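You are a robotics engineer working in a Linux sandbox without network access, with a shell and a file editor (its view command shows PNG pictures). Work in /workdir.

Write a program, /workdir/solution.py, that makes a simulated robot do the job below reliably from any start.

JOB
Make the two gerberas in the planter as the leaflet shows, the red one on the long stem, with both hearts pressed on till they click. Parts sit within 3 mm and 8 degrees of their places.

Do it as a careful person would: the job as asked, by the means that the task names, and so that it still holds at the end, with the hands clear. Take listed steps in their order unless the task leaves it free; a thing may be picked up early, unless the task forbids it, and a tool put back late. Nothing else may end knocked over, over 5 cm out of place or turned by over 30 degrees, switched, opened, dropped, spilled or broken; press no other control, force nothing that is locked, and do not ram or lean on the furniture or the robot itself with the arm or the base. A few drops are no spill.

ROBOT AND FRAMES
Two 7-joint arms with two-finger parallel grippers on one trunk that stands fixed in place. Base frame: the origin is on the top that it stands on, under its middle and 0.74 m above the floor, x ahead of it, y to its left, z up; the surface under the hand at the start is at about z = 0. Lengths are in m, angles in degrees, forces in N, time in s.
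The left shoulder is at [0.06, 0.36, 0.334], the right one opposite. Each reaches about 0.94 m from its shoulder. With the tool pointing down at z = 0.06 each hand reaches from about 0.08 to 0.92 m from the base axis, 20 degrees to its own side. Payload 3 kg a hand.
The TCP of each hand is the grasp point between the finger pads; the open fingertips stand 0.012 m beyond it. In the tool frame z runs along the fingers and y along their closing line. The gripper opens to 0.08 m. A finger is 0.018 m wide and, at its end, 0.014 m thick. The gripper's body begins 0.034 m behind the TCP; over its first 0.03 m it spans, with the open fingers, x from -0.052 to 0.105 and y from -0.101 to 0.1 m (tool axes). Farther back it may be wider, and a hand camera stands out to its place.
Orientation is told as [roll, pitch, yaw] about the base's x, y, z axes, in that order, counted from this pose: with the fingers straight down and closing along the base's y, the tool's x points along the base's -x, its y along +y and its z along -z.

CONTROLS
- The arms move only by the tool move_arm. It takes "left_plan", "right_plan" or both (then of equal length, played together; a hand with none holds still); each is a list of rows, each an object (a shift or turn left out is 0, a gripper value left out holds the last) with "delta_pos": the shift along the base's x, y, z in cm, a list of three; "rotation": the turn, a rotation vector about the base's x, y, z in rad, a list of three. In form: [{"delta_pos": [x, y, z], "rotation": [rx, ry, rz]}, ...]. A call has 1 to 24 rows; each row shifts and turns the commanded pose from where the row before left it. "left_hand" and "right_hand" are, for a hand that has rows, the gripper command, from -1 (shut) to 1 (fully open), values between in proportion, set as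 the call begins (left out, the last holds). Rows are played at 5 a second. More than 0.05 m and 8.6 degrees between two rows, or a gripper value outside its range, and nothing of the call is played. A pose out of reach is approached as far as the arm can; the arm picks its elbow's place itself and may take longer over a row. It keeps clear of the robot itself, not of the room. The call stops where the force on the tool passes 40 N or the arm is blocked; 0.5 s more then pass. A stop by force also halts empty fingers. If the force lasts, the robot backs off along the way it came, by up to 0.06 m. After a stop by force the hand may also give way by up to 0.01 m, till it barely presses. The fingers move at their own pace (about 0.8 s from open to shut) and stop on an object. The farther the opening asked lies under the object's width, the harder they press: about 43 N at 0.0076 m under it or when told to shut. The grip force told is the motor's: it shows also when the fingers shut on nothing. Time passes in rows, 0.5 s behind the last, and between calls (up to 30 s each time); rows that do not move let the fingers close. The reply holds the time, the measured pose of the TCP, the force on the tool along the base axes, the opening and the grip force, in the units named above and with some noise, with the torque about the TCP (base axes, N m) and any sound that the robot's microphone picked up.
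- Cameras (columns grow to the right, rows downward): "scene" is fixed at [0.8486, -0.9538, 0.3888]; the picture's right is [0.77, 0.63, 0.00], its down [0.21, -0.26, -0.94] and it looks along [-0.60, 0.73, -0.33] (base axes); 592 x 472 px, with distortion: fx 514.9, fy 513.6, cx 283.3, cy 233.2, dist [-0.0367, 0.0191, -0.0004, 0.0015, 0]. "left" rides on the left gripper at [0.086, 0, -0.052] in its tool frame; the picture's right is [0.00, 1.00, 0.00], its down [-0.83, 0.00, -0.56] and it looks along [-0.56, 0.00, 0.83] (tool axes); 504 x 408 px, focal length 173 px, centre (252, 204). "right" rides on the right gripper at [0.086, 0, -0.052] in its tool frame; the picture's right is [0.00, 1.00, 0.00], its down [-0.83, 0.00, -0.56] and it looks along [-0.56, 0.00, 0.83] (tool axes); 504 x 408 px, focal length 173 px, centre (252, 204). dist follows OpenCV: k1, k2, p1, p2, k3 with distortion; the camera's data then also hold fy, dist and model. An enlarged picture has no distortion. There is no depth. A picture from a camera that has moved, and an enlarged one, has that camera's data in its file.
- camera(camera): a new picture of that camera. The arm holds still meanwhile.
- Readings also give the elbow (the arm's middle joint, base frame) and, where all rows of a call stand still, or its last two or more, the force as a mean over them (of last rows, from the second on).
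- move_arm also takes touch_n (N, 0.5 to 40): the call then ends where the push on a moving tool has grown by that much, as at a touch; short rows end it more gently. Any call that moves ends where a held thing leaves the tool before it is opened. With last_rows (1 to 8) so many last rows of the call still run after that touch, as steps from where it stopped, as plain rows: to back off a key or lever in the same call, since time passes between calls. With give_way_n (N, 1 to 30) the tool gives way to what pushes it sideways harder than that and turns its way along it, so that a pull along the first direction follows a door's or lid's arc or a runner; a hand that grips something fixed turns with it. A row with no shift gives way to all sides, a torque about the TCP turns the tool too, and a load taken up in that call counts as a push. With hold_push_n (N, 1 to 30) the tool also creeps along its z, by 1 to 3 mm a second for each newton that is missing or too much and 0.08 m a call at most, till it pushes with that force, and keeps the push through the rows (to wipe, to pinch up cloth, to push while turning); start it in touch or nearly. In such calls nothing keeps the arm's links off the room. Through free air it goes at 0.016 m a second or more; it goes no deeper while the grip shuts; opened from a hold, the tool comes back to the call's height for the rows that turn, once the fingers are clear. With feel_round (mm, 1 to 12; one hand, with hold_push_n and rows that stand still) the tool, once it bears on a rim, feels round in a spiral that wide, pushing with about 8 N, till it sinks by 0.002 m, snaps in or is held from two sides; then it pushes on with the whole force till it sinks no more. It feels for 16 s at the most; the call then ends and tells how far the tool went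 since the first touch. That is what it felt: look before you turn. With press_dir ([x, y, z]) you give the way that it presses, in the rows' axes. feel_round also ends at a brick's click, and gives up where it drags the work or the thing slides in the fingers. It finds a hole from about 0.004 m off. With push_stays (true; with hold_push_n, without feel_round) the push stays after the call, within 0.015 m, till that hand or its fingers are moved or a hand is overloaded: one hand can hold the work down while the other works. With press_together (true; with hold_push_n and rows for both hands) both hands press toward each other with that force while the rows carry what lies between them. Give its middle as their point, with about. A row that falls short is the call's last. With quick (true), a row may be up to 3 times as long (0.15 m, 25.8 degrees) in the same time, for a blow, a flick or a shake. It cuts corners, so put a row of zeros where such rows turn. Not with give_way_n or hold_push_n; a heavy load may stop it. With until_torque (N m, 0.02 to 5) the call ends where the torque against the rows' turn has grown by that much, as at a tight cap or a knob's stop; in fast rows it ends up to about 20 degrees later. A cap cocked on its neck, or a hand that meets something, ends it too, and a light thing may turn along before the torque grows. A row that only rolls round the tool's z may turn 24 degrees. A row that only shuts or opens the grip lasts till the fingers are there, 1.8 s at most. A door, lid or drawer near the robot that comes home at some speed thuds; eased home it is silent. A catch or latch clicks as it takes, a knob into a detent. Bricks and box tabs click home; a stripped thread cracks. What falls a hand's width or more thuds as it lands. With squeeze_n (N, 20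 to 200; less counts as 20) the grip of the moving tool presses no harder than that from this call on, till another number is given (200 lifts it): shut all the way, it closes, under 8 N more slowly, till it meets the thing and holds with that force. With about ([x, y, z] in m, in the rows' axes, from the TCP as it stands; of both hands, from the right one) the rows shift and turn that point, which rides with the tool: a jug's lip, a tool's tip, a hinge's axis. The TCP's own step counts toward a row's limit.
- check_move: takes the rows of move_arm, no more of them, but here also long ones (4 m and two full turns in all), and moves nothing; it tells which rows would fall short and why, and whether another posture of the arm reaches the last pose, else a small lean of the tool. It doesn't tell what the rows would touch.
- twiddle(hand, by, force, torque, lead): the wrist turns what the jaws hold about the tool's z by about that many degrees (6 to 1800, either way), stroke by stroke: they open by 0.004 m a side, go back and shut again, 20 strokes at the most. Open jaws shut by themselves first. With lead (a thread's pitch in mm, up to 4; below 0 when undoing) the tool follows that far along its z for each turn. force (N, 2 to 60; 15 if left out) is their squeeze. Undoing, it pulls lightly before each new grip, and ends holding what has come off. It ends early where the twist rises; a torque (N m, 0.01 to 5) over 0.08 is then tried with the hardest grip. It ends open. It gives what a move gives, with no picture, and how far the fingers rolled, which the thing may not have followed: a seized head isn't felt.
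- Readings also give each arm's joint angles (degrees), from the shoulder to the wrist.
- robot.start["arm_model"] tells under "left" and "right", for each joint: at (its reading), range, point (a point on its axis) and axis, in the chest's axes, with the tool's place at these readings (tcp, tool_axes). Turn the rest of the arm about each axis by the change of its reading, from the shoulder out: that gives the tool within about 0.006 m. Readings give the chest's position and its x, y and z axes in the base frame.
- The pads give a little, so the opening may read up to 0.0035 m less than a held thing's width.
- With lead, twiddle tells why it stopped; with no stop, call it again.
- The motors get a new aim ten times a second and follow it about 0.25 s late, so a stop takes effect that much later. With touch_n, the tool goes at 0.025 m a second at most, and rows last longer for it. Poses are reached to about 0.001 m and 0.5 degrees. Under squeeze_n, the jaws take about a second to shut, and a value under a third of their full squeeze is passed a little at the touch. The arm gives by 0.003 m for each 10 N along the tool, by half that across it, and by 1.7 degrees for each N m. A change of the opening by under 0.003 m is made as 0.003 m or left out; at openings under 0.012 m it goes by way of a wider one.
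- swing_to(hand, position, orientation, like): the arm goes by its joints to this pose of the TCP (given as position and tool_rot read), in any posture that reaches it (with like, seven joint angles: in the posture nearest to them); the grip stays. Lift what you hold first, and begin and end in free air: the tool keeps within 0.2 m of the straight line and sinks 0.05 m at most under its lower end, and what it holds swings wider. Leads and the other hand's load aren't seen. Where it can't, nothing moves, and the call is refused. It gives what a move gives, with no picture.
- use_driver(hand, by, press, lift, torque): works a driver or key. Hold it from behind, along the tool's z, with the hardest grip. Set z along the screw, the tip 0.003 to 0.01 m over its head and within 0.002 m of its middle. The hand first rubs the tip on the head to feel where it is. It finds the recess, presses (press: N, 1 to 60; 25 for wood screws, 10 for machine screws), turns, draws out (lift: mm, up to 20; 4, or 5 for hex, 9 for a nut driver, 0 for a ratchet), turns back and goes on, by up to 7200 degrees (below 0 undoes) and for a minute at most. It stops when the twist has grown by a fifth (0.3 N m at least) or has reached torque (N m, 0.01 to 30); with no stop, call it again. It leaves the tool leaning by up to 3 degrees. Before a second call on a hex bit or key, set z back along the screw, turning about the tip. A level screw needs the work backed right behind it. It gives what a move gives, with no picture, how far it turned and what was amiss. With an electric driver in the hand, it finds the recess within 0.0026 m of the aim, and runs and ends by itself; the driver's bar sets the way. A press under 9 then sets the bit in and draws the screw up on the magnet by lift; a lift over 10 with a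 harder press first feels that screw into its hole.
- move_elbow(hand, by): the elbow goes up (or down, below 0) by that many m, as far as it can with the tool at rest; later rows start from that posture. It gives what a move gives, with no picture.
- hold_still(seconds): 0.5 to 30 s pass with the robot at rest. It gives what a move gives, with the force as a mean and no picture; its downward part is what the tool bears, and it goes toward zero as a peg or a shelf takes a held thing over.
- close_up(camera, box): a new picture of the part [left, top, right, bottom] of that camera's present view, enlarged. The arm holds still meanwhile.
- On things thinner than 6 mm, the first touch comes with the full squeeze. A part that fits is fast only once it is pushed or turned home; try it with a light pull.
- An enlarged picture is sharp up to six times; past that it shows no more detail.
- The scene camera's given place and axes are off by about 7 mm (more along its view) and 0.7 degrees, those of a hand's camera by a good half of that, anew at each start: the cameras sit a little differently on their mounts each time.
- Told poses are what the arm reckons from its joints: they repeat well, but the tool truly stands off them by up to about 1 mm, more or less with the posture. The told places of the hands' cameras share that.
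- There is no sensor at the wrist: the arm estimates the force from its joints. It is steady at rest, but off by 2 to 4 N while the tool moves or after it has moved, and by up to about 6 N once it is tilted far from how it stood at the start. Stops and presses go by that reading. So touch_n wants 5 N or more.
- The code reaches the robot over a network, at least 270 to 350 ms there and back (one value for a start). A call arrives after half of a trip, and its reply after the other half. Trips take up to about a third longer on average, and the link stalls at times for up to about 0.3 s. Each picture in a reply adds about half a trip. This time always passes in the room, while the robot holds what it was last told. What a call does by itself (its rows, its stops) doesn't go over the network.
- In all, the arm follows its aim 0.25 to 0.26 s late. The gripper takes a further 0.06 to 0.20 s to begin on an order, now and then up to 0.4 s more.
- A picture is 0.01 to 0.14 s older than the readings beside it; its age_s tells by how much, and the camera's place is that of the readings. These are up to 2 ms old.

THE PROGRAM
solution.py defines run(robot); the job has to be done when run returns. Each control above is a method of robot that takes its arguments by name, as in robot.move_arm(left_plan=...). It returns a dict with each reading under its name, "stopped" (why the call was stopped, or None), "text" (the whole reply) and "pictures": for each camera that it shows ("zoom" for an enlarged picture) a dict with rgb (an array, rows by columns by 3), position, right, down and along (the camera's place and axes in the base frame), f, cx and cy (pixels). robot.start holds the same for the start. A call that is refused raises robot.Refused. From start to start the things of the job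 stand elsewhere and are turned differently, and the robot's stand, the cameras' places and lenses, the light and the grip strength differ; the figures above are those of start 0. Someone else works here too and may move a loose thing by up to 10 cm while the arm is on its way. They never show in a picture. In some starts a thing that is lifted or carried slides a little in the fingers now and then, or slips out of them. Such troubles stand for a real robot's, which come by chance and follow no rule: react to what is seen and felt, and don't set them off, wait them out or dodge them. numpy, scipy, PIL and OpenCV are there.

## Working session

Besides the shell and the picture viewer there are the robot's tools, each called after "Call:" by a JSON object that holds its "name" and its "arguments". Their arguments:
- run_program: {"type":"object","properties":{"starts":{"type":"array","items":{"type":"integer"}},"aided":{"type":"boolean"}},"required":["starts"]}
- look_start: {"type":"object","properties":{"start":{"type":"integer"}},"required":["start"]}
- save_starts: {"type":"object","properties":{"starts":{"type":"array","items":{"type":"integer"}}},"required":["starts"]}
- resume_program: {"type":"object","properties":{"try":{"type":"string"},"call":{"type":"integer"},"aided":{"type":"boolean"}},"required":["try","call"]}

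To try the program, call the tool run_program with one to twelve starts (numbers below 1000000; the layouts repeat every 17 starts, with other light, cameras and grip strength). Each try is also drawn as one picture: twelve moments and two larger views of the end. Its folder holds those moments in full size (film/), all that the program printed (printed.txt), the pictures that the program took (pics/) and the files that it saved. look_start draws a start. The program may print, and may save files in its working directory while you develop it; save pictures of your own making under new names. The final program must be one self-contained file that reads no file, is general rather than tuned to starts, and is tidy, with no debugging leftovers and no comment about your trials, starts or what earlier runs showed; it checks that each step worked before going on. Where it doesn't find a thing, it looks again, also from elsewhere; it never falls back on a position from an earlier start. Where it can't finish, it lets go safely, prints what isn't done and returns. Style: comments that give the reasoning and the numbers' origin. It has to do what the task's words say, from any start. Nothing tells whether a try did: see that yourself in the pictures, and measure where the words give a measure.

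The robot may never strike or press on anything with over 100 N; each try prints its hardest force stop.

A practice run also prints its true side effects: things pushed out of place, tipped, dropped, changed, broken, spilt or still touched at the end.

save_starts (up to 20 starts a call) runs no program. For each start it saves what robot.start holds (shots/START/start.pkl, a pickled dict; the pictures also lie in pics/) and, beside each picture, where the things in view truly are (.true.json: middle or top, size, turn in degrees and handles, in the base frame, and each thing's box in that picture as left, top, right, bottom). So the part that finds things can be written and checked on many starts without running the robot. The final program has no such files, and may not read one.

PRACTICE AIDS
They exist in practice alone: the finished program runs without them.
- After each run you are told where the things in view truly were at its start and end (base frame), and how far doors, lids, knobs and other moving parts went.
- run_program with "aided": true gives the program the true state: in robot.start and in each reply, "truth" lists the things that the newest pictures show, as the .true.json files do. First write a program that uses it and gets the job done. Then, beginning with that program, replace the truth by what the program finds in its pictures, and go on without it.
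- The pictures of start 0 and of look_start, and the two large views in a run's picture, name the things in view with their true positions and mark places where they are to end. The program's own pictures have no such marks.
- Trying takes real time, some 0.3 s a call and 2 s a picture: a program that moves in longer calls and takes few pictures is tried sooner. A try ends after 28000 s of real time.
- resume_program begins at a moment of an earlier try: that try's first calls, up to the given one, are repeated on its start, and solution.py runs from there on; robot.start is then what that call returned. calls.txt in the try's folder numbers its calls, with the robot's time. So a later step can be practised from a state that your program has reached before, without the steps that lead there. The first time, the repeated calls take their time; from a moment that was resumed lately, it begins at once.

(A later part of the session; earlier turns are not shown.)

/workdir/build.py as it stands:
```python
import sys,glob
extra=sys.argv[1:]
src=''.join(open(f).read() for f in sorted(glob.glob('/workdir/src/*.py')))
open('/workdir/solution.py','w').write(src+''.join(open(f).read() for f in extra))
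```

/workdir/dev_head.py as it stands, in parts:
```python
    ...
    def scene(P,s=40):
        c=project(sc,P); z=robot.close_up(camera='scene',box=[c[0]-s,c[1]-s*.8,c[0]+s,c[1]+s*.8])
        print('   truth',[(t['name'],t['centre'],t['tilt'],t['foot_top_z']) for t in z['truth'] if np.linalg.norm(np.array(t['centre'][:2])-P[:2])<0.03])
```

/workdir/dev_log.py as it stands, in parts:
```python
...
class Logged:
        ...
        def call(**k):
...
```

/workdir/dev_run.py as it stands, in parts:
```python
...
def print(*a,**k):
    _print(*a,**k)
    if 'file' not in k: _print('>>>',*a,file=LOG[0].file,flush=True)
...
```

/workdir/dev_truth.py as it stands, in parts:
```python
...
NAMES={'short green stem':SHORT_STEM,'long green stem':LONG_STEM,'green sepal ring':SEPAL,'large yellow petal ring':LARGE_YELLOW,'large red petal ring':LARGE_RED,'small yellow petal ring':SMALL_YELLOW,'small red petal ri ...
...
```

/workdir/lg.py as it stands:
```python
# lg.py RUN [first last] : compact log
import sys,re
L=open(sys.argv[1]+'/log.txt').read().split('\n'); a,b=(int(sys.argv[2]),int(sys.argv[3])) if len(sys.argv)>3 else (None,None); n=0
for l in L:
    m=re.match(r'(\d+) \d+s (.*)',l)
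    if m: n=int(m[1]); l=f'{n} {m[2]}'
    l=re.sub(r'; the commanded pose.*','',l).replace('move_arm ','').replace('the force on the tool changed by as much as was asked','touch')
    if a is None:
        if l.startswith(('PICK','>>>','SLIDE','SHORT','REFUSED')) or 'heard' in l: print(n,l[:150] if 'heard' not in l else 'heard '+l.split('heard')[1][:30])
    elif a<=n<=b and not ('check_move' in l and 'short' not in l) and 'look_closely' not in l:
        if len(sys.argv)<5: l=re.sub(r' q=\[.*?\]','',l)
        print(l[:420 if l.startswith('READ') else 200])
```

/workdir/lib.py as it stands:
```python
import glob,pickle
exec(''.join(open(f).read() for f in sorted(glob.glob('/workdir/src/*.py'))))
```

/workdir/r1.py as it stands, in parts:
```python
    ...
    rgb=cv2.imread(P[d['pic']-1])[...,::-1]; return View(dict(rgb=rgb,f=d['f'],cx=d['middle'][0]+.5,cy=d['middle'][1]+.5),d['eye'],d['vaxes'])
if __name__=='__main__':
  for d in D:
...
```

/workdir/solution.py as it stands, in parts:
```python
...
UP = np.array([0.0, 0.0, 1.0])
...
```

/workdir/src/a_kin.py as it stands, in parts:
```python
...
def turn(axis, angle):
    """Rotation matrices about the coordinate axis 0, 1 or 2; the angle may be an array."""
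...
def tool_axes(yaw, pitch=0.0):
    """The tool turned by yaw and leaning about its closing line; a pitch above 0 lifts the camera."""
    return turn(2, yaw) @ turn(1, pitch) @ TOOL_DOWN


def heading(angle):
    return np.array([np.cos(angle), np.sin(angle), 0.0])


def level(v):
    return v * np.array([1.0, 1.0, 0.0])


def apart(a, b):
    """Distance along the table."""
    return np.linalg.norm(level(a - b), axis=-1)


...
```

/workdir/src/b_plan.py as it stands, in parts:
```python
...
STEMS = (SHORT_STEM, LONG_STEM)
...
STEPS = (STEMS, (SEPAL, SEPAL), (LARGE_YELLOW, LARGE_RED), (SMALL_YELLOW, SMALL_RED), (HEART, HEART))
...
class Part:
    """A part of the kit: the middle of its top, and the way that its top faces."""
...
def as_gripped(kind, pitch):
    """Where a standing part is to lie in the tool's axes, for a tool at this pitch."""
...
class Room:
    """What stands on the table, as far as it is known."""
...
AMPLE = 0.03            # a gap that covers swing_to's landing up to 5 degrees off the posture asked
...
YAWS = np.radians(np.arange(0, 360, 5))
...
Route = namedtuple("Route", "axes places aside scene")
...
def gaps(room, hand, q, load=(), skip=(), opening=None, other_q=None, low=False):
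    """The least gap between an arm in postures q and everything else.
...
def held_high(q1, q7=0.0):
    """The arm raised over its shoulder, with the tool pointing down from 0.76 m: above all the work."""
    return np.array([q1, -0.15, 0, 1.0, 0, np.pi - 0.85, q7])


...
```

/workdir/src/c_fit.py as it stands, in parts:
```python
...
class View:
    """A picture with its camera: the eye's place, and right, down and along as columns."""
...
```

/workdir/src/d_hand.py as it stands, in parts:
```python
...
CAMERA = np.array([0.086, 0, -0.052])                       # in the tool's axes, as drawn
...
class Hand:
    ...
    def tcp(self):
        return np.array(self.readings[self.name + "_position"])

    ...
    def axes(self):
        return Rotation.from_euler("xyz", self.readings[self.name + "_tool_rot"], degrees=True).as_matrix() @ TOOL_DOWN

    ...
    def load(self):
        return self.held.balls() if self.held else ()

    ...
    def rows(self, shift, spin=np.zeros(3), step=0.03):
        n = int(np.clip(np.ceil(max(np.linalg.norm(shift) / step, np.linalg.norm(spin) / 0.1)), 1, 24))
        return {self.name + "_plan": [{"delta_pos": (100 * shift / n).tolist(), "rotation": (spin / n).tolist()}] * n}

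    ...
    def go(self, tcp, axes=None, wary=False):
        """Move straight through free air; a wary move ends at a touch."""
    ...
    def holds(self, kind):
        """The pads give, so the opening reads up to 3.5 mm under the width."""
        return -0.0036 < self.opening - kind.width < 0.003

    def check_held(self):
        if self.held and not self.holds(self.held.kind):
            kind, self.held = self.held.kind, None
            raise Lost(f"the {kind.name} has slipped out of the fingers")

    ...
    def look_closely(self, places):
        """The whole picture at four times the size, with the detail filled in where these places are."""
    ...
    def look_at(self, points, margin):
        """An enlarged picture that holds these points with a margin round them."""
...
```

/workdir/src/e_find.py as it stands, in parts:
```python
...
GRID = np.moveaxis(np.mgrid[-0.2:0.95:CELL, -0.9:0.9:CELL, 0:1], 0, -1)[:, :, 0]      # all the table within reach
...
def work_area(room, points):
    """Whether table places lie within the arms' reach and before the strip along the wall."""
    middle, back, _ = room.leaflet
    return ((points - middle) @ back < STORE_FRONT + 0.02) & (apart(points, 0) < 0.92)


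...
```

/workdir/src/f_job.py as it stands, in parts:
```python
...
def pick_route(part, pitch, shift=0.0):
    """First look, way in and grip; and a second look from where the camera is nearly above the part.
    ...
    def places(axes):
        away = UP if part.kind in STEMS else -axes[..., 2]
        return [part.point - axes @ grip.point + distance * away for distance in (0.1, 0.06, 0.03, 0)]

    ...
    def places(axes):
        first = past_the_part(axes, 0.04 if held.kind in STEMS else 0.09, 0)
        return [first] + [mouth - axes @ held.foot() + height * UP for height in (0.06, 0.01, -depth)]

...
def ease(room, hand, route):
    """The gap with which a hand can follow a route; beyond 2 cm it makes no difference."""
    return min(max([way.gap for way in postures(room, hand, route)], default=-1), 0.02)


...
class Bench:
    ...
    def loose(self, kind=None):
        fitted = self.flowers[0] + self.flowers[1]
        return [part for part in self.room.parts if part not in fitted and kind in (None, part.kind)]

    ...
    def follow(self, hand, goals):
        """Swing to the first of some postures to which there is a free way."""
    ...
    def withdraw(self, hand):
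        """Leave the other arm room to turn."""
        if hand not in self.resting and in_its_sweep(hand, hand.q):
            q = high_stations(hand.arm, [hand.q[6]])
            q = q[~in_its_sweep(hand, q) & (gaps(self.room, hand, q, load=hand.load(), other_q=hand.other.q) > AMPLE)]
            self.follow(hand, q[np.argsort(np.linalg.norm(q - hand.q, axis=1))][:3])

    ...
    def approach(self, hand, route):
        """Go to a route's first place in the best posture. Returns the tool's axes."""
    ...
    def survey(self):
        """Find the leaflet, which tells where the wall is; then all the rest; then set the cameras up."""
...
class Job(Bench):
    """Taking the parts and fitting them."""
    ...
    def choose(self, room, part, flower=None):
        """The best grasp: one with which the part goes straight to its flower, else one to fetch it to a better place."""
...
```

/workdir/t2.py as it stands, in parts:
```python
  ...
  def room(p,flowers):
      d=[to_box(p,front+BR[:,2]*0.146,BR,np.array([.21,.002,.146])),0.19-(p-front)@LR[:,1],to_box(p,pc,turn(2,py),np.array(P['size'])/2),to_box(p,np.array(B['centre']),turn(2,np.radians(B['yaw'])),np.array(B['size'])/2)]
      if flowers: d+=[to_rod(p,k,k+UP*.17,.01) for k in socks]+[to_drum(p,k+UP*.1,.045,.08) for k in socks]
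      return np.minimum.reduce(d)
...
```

```bash
cd /workdir; cat > dev_drop.py <<'E'

def note(*a): print(*a,file=LOG[0].file,flush=True)
LOG=[]
def run(robot):
    L=Logged(robot); LOG.append(L); job=Job(L); job.survey(); room=job.room; data=[]; over=[]
    rng=np.random.default_rng(int(abs(room.planter[0][0])*1e6))
    pack=lambda v:dict(jpg=cv2.imencode('.png',v.rgb)[1],eye=v.eye,axes=v.axes,f=v.f,middle=v.middle)
    def state(): return dict(leaflet=room.leaflet,planter=room.planter,block=room.block,parts=[(p.kind.name,p.point,p.axis) for p in room.parts])
    def stations(p,lift):
        return lambda axes:[p+axes@(np.array(o)-CAMERA)+lift*UP for o in((-.02,0,-.17),(.1,.08,-.16),(.1,-.08,-.16))]
    def overview():
        views=[]; places=GRID[::10,::10].reshape(-1,3); places=places[work_area(room,places)&(places[:,0]>0)&(abs(places[:,1])<.65)]; T={}
        for hand in job.hands: job.withdraw(hand)
        for hand in job.hands:
            goals=[held_high(-np.sign(hand.arm.shoulder[1])*(.7+more)) for more in(0,.2,-.2,.5,-.5)]
            if job.follow(hand,[q for q in goals if gaps(room,hand,q,other_q=hand.other.q)>AMPLE]): job.resting.add(hand)
        for hand in job.hands:
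            views.append(pack(hand.look_closely(places)))
        over.append(dict(views=views,state=state(),n=len(data)))
    todo=[p for p in job.loose() if p.kind not in STEMS]; stems=[p for p in job.loose() if p.kind in STEMS]; rng.shuffle(todo)
    todo+=stems
    for n in range(20):
        if not todo: break
        part=todo.pop(0); kind=part.kind; hand=None
        try:
            g=job.choose(room,part)
            if g.worth<0.006 or g.shift: continue
            hand=g.hand; hand.shunned=[]; route=pick_route(part,g.pitch)
            hand.grip(route.scene['opening']); axes=job.approach(hand,route)
            for t in L.camera(camera=hand.name)['truth']:
                if NAMES.get(t['name']) is kind and apart(np.array(t['centre']),part.point)<.01: part.point[:2]=t['centre'][:2]
            first,_,near,grip=route.places(axes)
            hand.go(grip,axes); hand.grip(0); room.parts.remove(part)
            if not hand.holds(kind): print('missed',kind.name); hand.grip(.06); hand.go(first); continue
            hand.held=as_gripped(kind,g.pitch); hand.go(first); hand.check_held()
            for _ in range(30):
                mode=rng.choice(['table','planter','block','part'],p=[.3,.35,.15,.2] if kind not in STEMS else [.6,.25,.1,.05])
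                if mode=='table': at=level(room.planter[0])+rng.uniform(-.25,.25,3)*[1,1,0]
                elif mode=='planter': at=level(room.planter[0])+turn(2,room.planter[1])@(rng.uniform(-1,1,3)*[.12,.06,0])
                elif mode=='block': at=level(room.block[0])+turn(2,room.block[1])@(rng.uniform(-1,1,3)*[.09,.05,0])
                else: at=level(rng.choice(job.loose()).point)+rng.uniform(-.03,.03,3)*[1,1,0]
                if cv2.pointPolygonTest(job.table,tuple(at[:2]),True)<.05: continue
                z=rng.uniform(.1,.26)+(kind.height-.05)*(kind in STEMS); pitch=g.pitch+rng.uniform(-.1,.3); v=.03*heading(rng.uniform(0,7))
                r=Route(tool_axes(YAWS,pitch),lambda a:[at+z*UP-2*v,at+z*UP+2*v],None,dict(load=hand.load()))
                if ease(room,hand,r)>.015: break
            job.approach(hand,r); hand.call('move_arm',**hand.rows(4*v,step=rng.choice([.02,.03,.04])),**{hand.name+'_hand':.5}); hand.held=None
            robot.hold_still(seconds=1.5)
            tt=[t for t in L.camera(camera=hand.name)['truth']+L.camera(camera='scene')['truth'] if NAMES.get(t['name']) is kind and not any(apart(np.array(t['centre']),p.point)<.008 for p in job.loose(kind))]
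            if not tt: print(n,kind.name,mode,'gone'); continue
            t=min(tt,key=lambda t:apart(np.array(t['centre']),at)); c=np.array(t['centre'])
            print(n,kind.name,mode,'z%.2f'%z,'went %.3f'%apart(c,at),c,'tilt',t['tilt'],t['foot_top_z'])
            d=dict(kind=kind.name,truth=t,at=at,z=z,mode=mode,state=state(),views=[]); data.append(d)
            aim=level(c)+rng.normal(0,.006,3)*[1,1,0]+.02*UP; d['aim']=aim
            options=[(ease(room,h,Route(tool_axes(YAWS),stations(aim,l),None,dict(opening=.05)))-.05*l+.003*(h is hand),h,l) for h in job.hands for l in ((0,.08) if rng.random()<.7 else (.08,))]
            _,h,l=max(options,key=lambda o:o[0]); r=Route(tool_axes(YAWS),stations(aim,l),None,dict(opening=.05)); axes=job.approach(h,r)
            for k,pl in enumerate(r.places(axes)):
                if k: h.go(pl)
                d['views'].append(pack(h.look_at(aim,.11 if kind in STEMS else .07)))
            d['all']=L.truth
            new=Part(kind,c+kind.height/2*UP)
            if t['tilt']<3 and t['foot_top_z'][0]<.002 and kind not in STEMS: room.parts.append(new); todo.insert(max(len(todo)-2,0),new)
        except Trouble as e:
            print(n,kind.name,'trouble',str(e)[:70])
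            if hand: hand.held=None; hand.grip(.06); hand.go(level(hand.tcp)+max(hand.tcp[2],.25)*UP)
        if n==7: overview()
        pickle.dump((data,over),open('drop.pkl','wb'))
    overview(); pickle.dump((data,over),open('drop.pkl','wb'))
E
python3 build.py dev_truth.py dev_log.py dev_drop.py; python3 -c "import solution"
```

```text
(no output)
```

Call:
{"name": "run_program", "arguments": {"starts": [3,9], "aided": true}}

```text
start 3: the program ran to its end; ended at 492 s after 305 calls; force stops 1, the hardest at 40 N; side effects: none; picture: runs/024_start3/film.png
truly, at the start (base frame, m): stick planter middle [0.22, -0.165, 0.026], turned 72.0 degrees; long green stem middle [0.338, -0.055, 0.083], turned 48.0 degrees; green sepal ring middle [0.011, -0.188, 0.006], turned 35.0 degrees; large red petal ring middle [0.31, 0.158, 0.006], turned 151.0 degrees; small red petal ring middle [0.466, -0.285, 0.006], turned 140.0 degrees; short green stem middle [0.412, -0.122, 0.066], turned 48.0 degrees; green sepal ring middle [0.456, -0.504, 0.006], turned -61.0 degrees; large yellow petal ring middle [0.541, -0.173, 0.006], turned -54.0 degrees; small yellow petal ring middle [0.077, 0.116, 0.006], turned 34.0 degrees; brown flower heart middle [0.449, -0.012, 0.007], turned 17.0 degrees; brown flower heart middle [0.385, -0.268, 0.007], turned 94.0 degrees; leaflet middle [0.606, 0.029, 0.133], turned -42.0 degrees; stem block middle [0.375, -0.089, 0.015], turned -42.0 degrees
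truly, at the end (base frame, m): stick planter middle [0.22, -0.165, 0.026], turned 72.0 degrees; long green stem middle [0.391, -0.016, 0.083], turned -3.0 degrees; green sepal ring middle [0.011, -0.188, 0.006], turned 35.0 degrees; large red petal ring middle [0.335, -0.115, 0.013], turned 66.0 degrees; small red petal ring middle [0.211, -0.161, 0.056], turned 136.0 degrees; short green stem middle [0.209, -0.117, 0.057], turned -113.0 degrees; green sepal ring middle [0.446, 0.027, 0.009], turned 106.0 degrees; large yellow petal ring middle [0.093, -0.002, 0.006], turned -15.0 degrees; small yellow petal ring middle [0.332, -0.224, 0.006], turned 143.0 degrees; brown flower heart middle [0.449, -0.012, 0.007], turned 17.0 degrees
0 small yellow ring part z0.20 went 0.160 [ 0.332 -0.224  0.006] tilt 180 [0.0, 0.011]
1 heart part z0.12 went 0.033 [ 0.31  -0.097  0.007] tilt 0 [0.0, 0.015]
2 heart trouble the left hand did not get there: stopped in row 4 (left hand): the for
3 small red ring planter z0.18 went 0.033 [ 0.211 -0.161  0.056] tilt 2 [0.049, 0.063]
4 sepal ring block z0.24 went 0.087 [0.446 0.027 0.009] tilt 155 [-0.011, 0.029]
5 large yellow ring table z0.26 went 0.054 [ 0.093 -0.002  0.006] tilt 0 [0.0, 0.011]
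5 large yellow ring trouble the right hand did not get there: out of reach
no free way for the left arm
no free way for the left arm
no free way for the left arm
no free way for the left arm
no free way for the left arm
no free way for the left arm
6 sepal ring trouble the left hand has no room there
7 large red ring block z0.24 went 0.048 [ 0.335 -0.115  0.013] tilt 13 [-0.002, 0.028]
9 short stem planter z0.30 went 0.036 [ 0.209 -0.117  0.057] tilt 86 [0.042, 0.071]
missed long stem

start 9: the program ran to its end; ended at 469 s after 335 calls; force stops 1, the hardest at 40 N; side effects: none; picture: runs/024_start9/film.png
truly, at the start (base frame, m): stick planter middle [0.251, -0.226, 0.026], turned -147.0 degrees; long green stem middle [0.341, -0.059, 0.083], turned 44.0 degrees; green sepal ring middle [0.1, -0.148, 0.006], turned -98.0 degrees; large red petal ring middle [0.168, -0.008, 0.006], turned -157.0 degrees; small red petal ring middle [0.557, -0.326, 0.006], turned 162.0 degrees; short green stem middle [0.411, -0.13, 0.066], turned 44.0 degrees; green sepal ring middle [0.421, -0.338, 0.006], turned -118.0 degrees; large yellow petal ring middle [0.338, -0.453, 0.006], turned 177.0 degrees; small yellow petal ring middle [0.166, 0.197, 0.006], turned -171.0 degrees; brown flower heart middle [0.258, 0.054, 0.007], turned -92.0 degrees; brown flower heart middle [0.325, -0.293, 0.007], turned 93.0 degrees; leaflet middle [0.511, 0.052, 0.133], turned -38.0 degrees; stem block middle [0.376, -0.094, 0.015], turned -46.0 degrees
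truly, at the end (base frame, m): stick planter middle [0.251, -0.226, 0.026], turned -147.0 degrees; long green stem middle [0.404, -0.188, 0.032], turned -99.0 degrees; green sepal ring middle [0.156, -0.159, 0.006], turned -86.0 degrees; large red petal ring middle [0.467, -0.156, 0.024], turned -93.0 degrees; small red petal ring middle [0.558, -0.326, 0.006], turned 160.0 degrees; short green stem middle [0.446, -0.054, 0.008], turned -151.0 degrees; green sepal ring middle [0.418, -0.056, 0.009], turned -37.0 degrees; large yellow petal ring middle [0.491, -0.106, 0.01], turned 68.0 degrees; small yellow petal ring middle [0.501, -0.336, 0.006], turned 141.0 degrees; brown flower heart middle [0.111, -0.274, 0.007], turned -179.0 degrees; brown flower heart middle [0.361, -0.305, 0.007], turned 41.0 degrees
0 heart part z0.14 went 0.032 [ 0.399 -0.322  0.009] tilt 8 [-0.001, 0.019]
1 large red ring part z0.25 went 0.051 [ 0.365 -0.137  0.04 ] tilt 165 [0.019, 0.062]
2 small yellow ring table z0.19 went 0.056 [ 0.502 -0.336  0.006] tilt 3 [-0.002, 0.014]
3 small red ring trouble the right hand did not get there: stopped in row 4 (right hand): the f
the left arm's swing was stopped: stopped (left hand): the held thing left the tool; the commanded pose is now the measured one
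4 sepal ring trouble the sepal ring has slipped out of the fingers
5 heart planter z0.25 went 0.042 [ 0.37  -0.232  0.007] tilt 0 [0.0, 0.015]
6 sepal ring block z0.22 went 0.036 [ 0.417 -0.056  0.006] tilt 180 [0.0, 0.011]
7 large yellow ring table z0.23 went 0.181 [ 0.49  -0.106  0.009] tilt 7 [-0.003, 0.022]
8 heart block z0.13 went 0.258 [ 0.361 -0.305  0.007] tilt 180 [0.0, 0.015]
9 short stem table z0.22 went 0.111 [ 0.446 -0.054  0.007] tilt 88 [-0.006, 0.021]
10 long stem block z0.37 went 0.032 [ 0.404 -0.188  0.032] tilt 69 [-0.006, 0.07]
```

```bash
cd /workdir; python3 lg.py runs/024_start3; python3 lg.py runs/024_start9; cat > dd.py <<'E'
from lib import *
import glob,sys,time
K={k.name:k for s in STEPS for k in s}
def unpack(v): return View(dict(rgb=cv2.imdecode(v['jpg'],1),f=v['f'],cx=v['middle'][0]+.5,cy=v['middle'][1]+.5),v['eye'],v['axes'])
DATA=[];OVER=[]
for f in sorted(glob.glob('runs/*/drop.pkl')):
    d,o=pickle.load(open(f,'rb'))
    for x in o: x['data']=d; x['run']=f
    DATA+=[dict(x,run=f) for x in d if len(x['views'])==3]; OVER+=o
def mkroom(s):
    r=Room(); r.leaflet,r.planter,r.block=s['leaflet'],s['planter'],s['block']; r.parts=[Part(K[k],p,a) for k,p,a in s['parts']]; return r
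def grid(ims,name,c=6,w=336,h=272):
    ims=[cv2.resize(i,(w,h),interpolation=cv2.INTER_AREA) for i in ims]
    while len(ims)%c: ims.append(ims[0]*0)
    cv2.imwrite(name,np.vstack([np.hstack(ims[i:i+c]) for i in range(0,len(ims),c)])[...,::-1])
if __name__=='__main__':
    ims=[]
    for i in range(int(sys.argv[1]),min(int(sys.argv[2]),len(DATA))):
        for v in DATA[i]['views'][:2]:
            im=unpack(v).rgb.copy(); cv2.putText(im,'%d t%d'%(i,DATA[i]['truth']['tilt']),(5,30),0,1,(0,0,255),2); ims.append(im)
    grid(ims,'g1.png')
E
python3 dd.py 0 18
```

```text
139 heard ': 'thud', 'stops so far': '1,
166 heard ': 'thud', 'stops so far': '1,
191 heard ': 'thud', 'stops so far': '1,
222 heard ': 'thud', 'stops so far': '1,
262 heard ': 'thud', 'stops so far': '1,
68 heard ': 'thud'}
91 heard ': 'thud'}
122 heard ': 'thud'}
167 heard ': 'thud', 'stops so far': '1,
193 heard ': 'thud', 'stops so far': '1,
280 heard ': 'thud', 'stops so far': '1,
299 heard ': 'thud, thud', 'stops so far
```

View /workdir/g1.png

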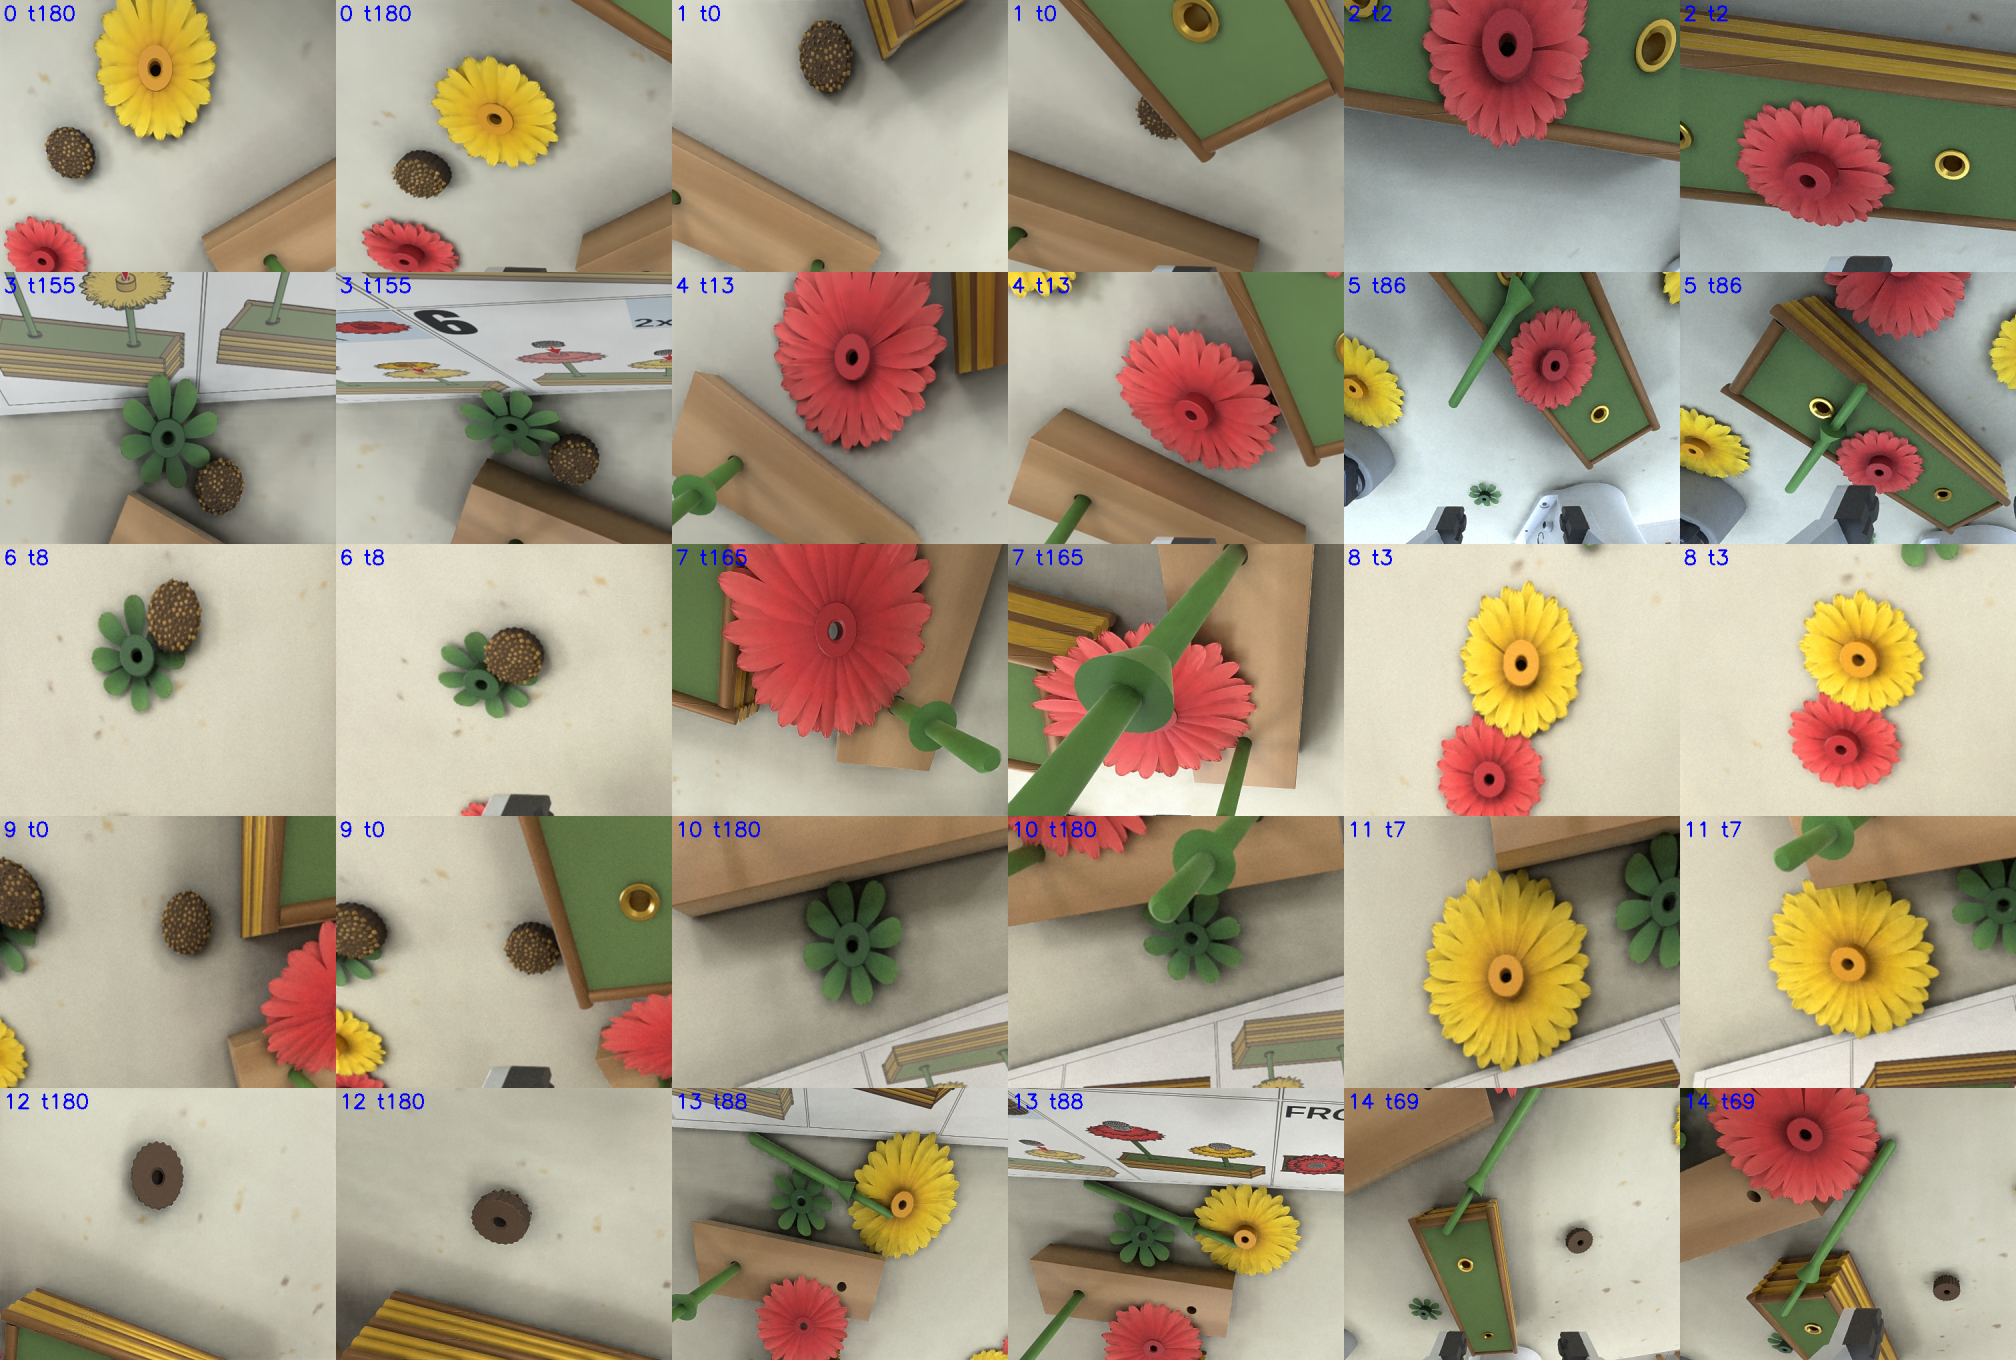

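```bash
cd /workdir; grep -n "stopped in\|fall short" runs/024_start3/log.txt runs/024_start9/log.txt | cut -c1-230; python3 lg.py runs/024_start3 96 112 q;  python3 lg.py runs/024_start3 192 206 q; python3 lg.py runs/024_start9 128 140 q
```

```text
runs/024_start3/log.txt:125:125 227s move_arm left go t=211.5 [0.4486,-0.0113,0.0422] [0.3,0.2,45.0] F[-1.9,-0.7,4.9] w=0.0421 q=[43,29,1,128,0,23,89] stopped in row 4 (left hand): the force on the tool passed its limit at 40 N (t
runs/024_start9/log.txt:136:136 226s move_arm right go t=210.2 [0.5567,-0.3256,0.0162] [0.0,0.2,40.2] F[0.1,0.4,1.8] w=0.0333 q=[4,29,0,135,0,16,-36] stopped in row 4 (right hand): the force on the tool passed its limit at 40 N (t
96 camera right  #38  
97 right go t=165.4 [0.3852,-0.268,0.0144] [0.1,0.1,9.8] F[1.3,0.9,1.3] w=0.0418 q=[15,18,0,163,0,-2,6]  
98 right grip t=167.2 [0.3852,-0.2681,0.0146] [0.1,0.0,10.3] F[1.4,0.6,1.4] w=0.027 q=[15,18,0,163,0,-2,5]  
99 right go t=168.9 [0.3849,-0.2678,0.1153] [0.1,0.0,10.3] F[-0.2,1.7,-0.8] w=0.027 q=[15,-7,1,167,1,19,5]  
100 swing_to right swing<follow<travel t=171.4 [0.2852,-0.109,0.2528] [0.0,-4.5,-4.7] F[-0.5,-0.4,0.5] w=0.027 q=[40,-34,10,164,3,47,52] dq=1.2  
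101 swing_to right swing<follow<travel t=173.2 [0.285,-0.1093,0.1228] [-0.1,-4.8,-4.9] F[1.4,0.5,-0.6] w=0.027 q=[22,-10,30,169,4,17,53] dq=0.3  
103 right  t=175.2 [0.3869,-0.0446,0.1223] [-0.1,-4.7,-4.9] F[-0.8,-1.0,0.4] w=0.0601 q=[13,8,29,148,-19,23,64]  
104 camera right  #39  
105 camera scene  #40  
106 swing_to right swing<follow<travel t=180.6 [0.3863,-0.0447,0.2525] [0.0,-4.5,-4.8] F[-0.5,2.2,0.9] w=0.0601 q=[22,-12,23,145,2,43,48] dq=1.1  
107 swing_to right swing<follow<travel t=182.8 [0.3849,-0.012,0.1382] [-0.2,0.0,45.0] F[-0.9,-0.1,1.1] w=0.0601 q=[47,8,0,142,0,30,2] dq=0.3  
109 close_up right look_at #41  
110 right go t=185.6 [0.2429,-0.0407,0.1283] [-0.2,-0.2,44.7] F[1.4,1.6,1.1] w=0.0601 q=[53,-5,8,162,1,23,15]  
111 close_up right look_at #42  
112 right go t=188.2 [0.3564,-0.154,0.1282] [0.1,0.0,45.0] F[-0.6,1.2,0.7] w=0.0601 q=[41,-6,-6,163,-2,23,-9]  
192 camera right  #58  
193 camera scene  #59  
194 swing_to right swing<follow<travel t=328.8 [0.195,0.1427,0.3003] [-0.1,0.0,-141.3] F[-1.7,0.2,0.4] w=0.0601 q=[85,-3,-10,127,0,56,-144] dq=9.6  {'stops so far': '1, the hardest at 40 N'}
195 swing_to right swing<follow<travel t=331.0 [0.1386,0.1177,0.1923] [16.2,-11.8,-137.8] F[-0.1,0.1,0.6] w=0.0601 q=[51,12,32,124,-12,65,-133] dq=0.9  {'stops so far': '1, the hardest at 40 N'}
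196 swing_to right swing<follow<travel t=333.2 [0.0847,0.1142,0.2082] [13.6,-18.0,-133.2] F[0.2,-0.2,0.4] w=0.0601 q=[19,27,72,122,-23,74,-124] dq=0.2  {'stops so far': '1, the hardest at 40 N'}
197 swing_to right swing<follow<travel t=335.4 [0.1155,0.1199,0.3859] [0.1,-4.9,-134.7] F[0.5,0.8,0.0] w=0.0601 q=[-13,43,112,120,-35,84,-113] dq=0.6  {'stops so far': '1, the hardest at 40 N'}
198 swing_to right swing<follow<travel t=338.1 [0.1137,0.1043,0.2989] [4.0,0.1,169.3] F[-1.1,1.5,0.9] w=0.0601 q=[-6,60,106,129,-54,86,-45] dq=2.6  {'stops so far': '1, the hardest at 40 N'}
199 swing_to right swing<follow<travel t=340.8 [0.0581,0.0945,0.2177] [-0.1,-0.1,115.0] F[0.7,-0.2,0.7] w=0.0601 q=[1,78,101,138,-75,88,24] dq=4.4  {'stops so far': '1, the hardest at 40 N'}
201 close_up right look_at #60  
202 right go t=342.8 [0.055,0.075,0.2163] [-0.2,-0.2,115.1] F[-0.2,0.8,0.2] w=0.0601 q=[-2,79,102,141,-74,88,25]  {'right hand out of reach, approached as far as the arm can': "row 1 (row 1: the arm w
203 right go t=343.9 [0.0551,0.0751,0.2164] [-0.1,-0.1,115.1] F[-0.1,0.9,0.3] w=0.0601 q=[-2,79,102,141,-74,88,25]  {'right hand out of reach, approached as far as the arm can': "row 1 (row 1: the arm
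204 right grip t=344.9 [0.0551,0.0751,0.2164] [-0.1,-0.1,115.1] F[0.0,0.9,0.3] w=0.0601 q=[-2,79,102,141,-74,88,25]  {'stops so far': '1, the hardest at 40 N'}
205 right go t=346.2 [0.0549,0.075,0.2499] [-0.1,-0.2,115.1] F[0.1,2.0,-0.7] w=0.0601 q=[-1,78,106,140,-70,91,25]  {'stops so far': '1, the hardest at 40 N'}
206 left grip t=347.9 [0.1219,0.0089,0.7673] [-0.2,0.2,-80.0] F[0.5,-1.4,1.2] w=0.0331 q=[75,-8,4,57,1,132,-1]  {'stops so far': '1, the hardest at 40 N'}
128 right go t=200.6 [0.4579,-0.2726,0.2081] [0.1,-0.2,29.8] F[0.2,0.3,-0.8] w=0.0602 q=[8,-12,4,153,2,39,-19]  
129 close_up right look_at #47  
130 right go t=203.1 [0.5391,-0.411,0.2087] [0.4,0.0,29.8] F[0.4,2.0,0.0] w=0.0602 q=[0,0,-6,139,0,41,-36]  
131 close_up right look_at #48  
132 right grip t=205.0 [0.5389,-0.4105,0.2088] [0.2,0.0,29.8] F[0.4,1.9,-0.2] w=0.0333 q=[0,-1,-6,140,0,41,-36]  
133 swing_to right swing<follow<travel t=207.4 [0.557,-0.3256,0.1172] [-0.1,0.0,39.7] F[-0.1,1.0,-0.3] w=0.0333 q=[4,14,0,138,0,28,-36] dq=0.5  
135 camera right  #49  
136 right go t=210.2 [0.5567,-0.3256,0.0162] [0.0,0.2,40.2] F[0.1,0.4,1.8] w=0.0333 q=[4,29,0,135,0,16,-36] stopped in row 4 (right hand): the force on the tool passed its limit at 40 N (the readings 
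137 right grip t=212.3 [0.5577,-0.3245,0.0162] [0.1,0.2,40.2] F[-0.3,-0.5,1.2] w=0.0602 q=[4,29,0,135,0,16,-36]  {'stops so far': '1, the hardest at 40 N'}
138 right go t=214.7 [0.557,-0.3247,0.2506] [0.1,0.1,40.2] F[0.8,0.6,-1.2] w=0.0602 q=[4,-2,0,134,0,48,-36]  {'stops so far': '1, the hardest at 40 N'}
139 left grip t=216.3 [0.333,0.1307,0.767] [-0.1,0.3,-40.3] F[-0.1,-0.7,0.9] w=0.0329 q=[43,-8,-2,57,0,132,0]  {'stops so far': '1, the hardest at 40 N'}
140 swing_to right swing<follow<rest t=218.6 [0.5613,-0.2059,0.5295] [0.1,0.1,35.4] F[1.3,1.9,-1.2] w=0.0602 q=[9,-5,7,96,1,90,-19] dq=7.5  {'stops so far': '1, the hardest at 40 N'}
```

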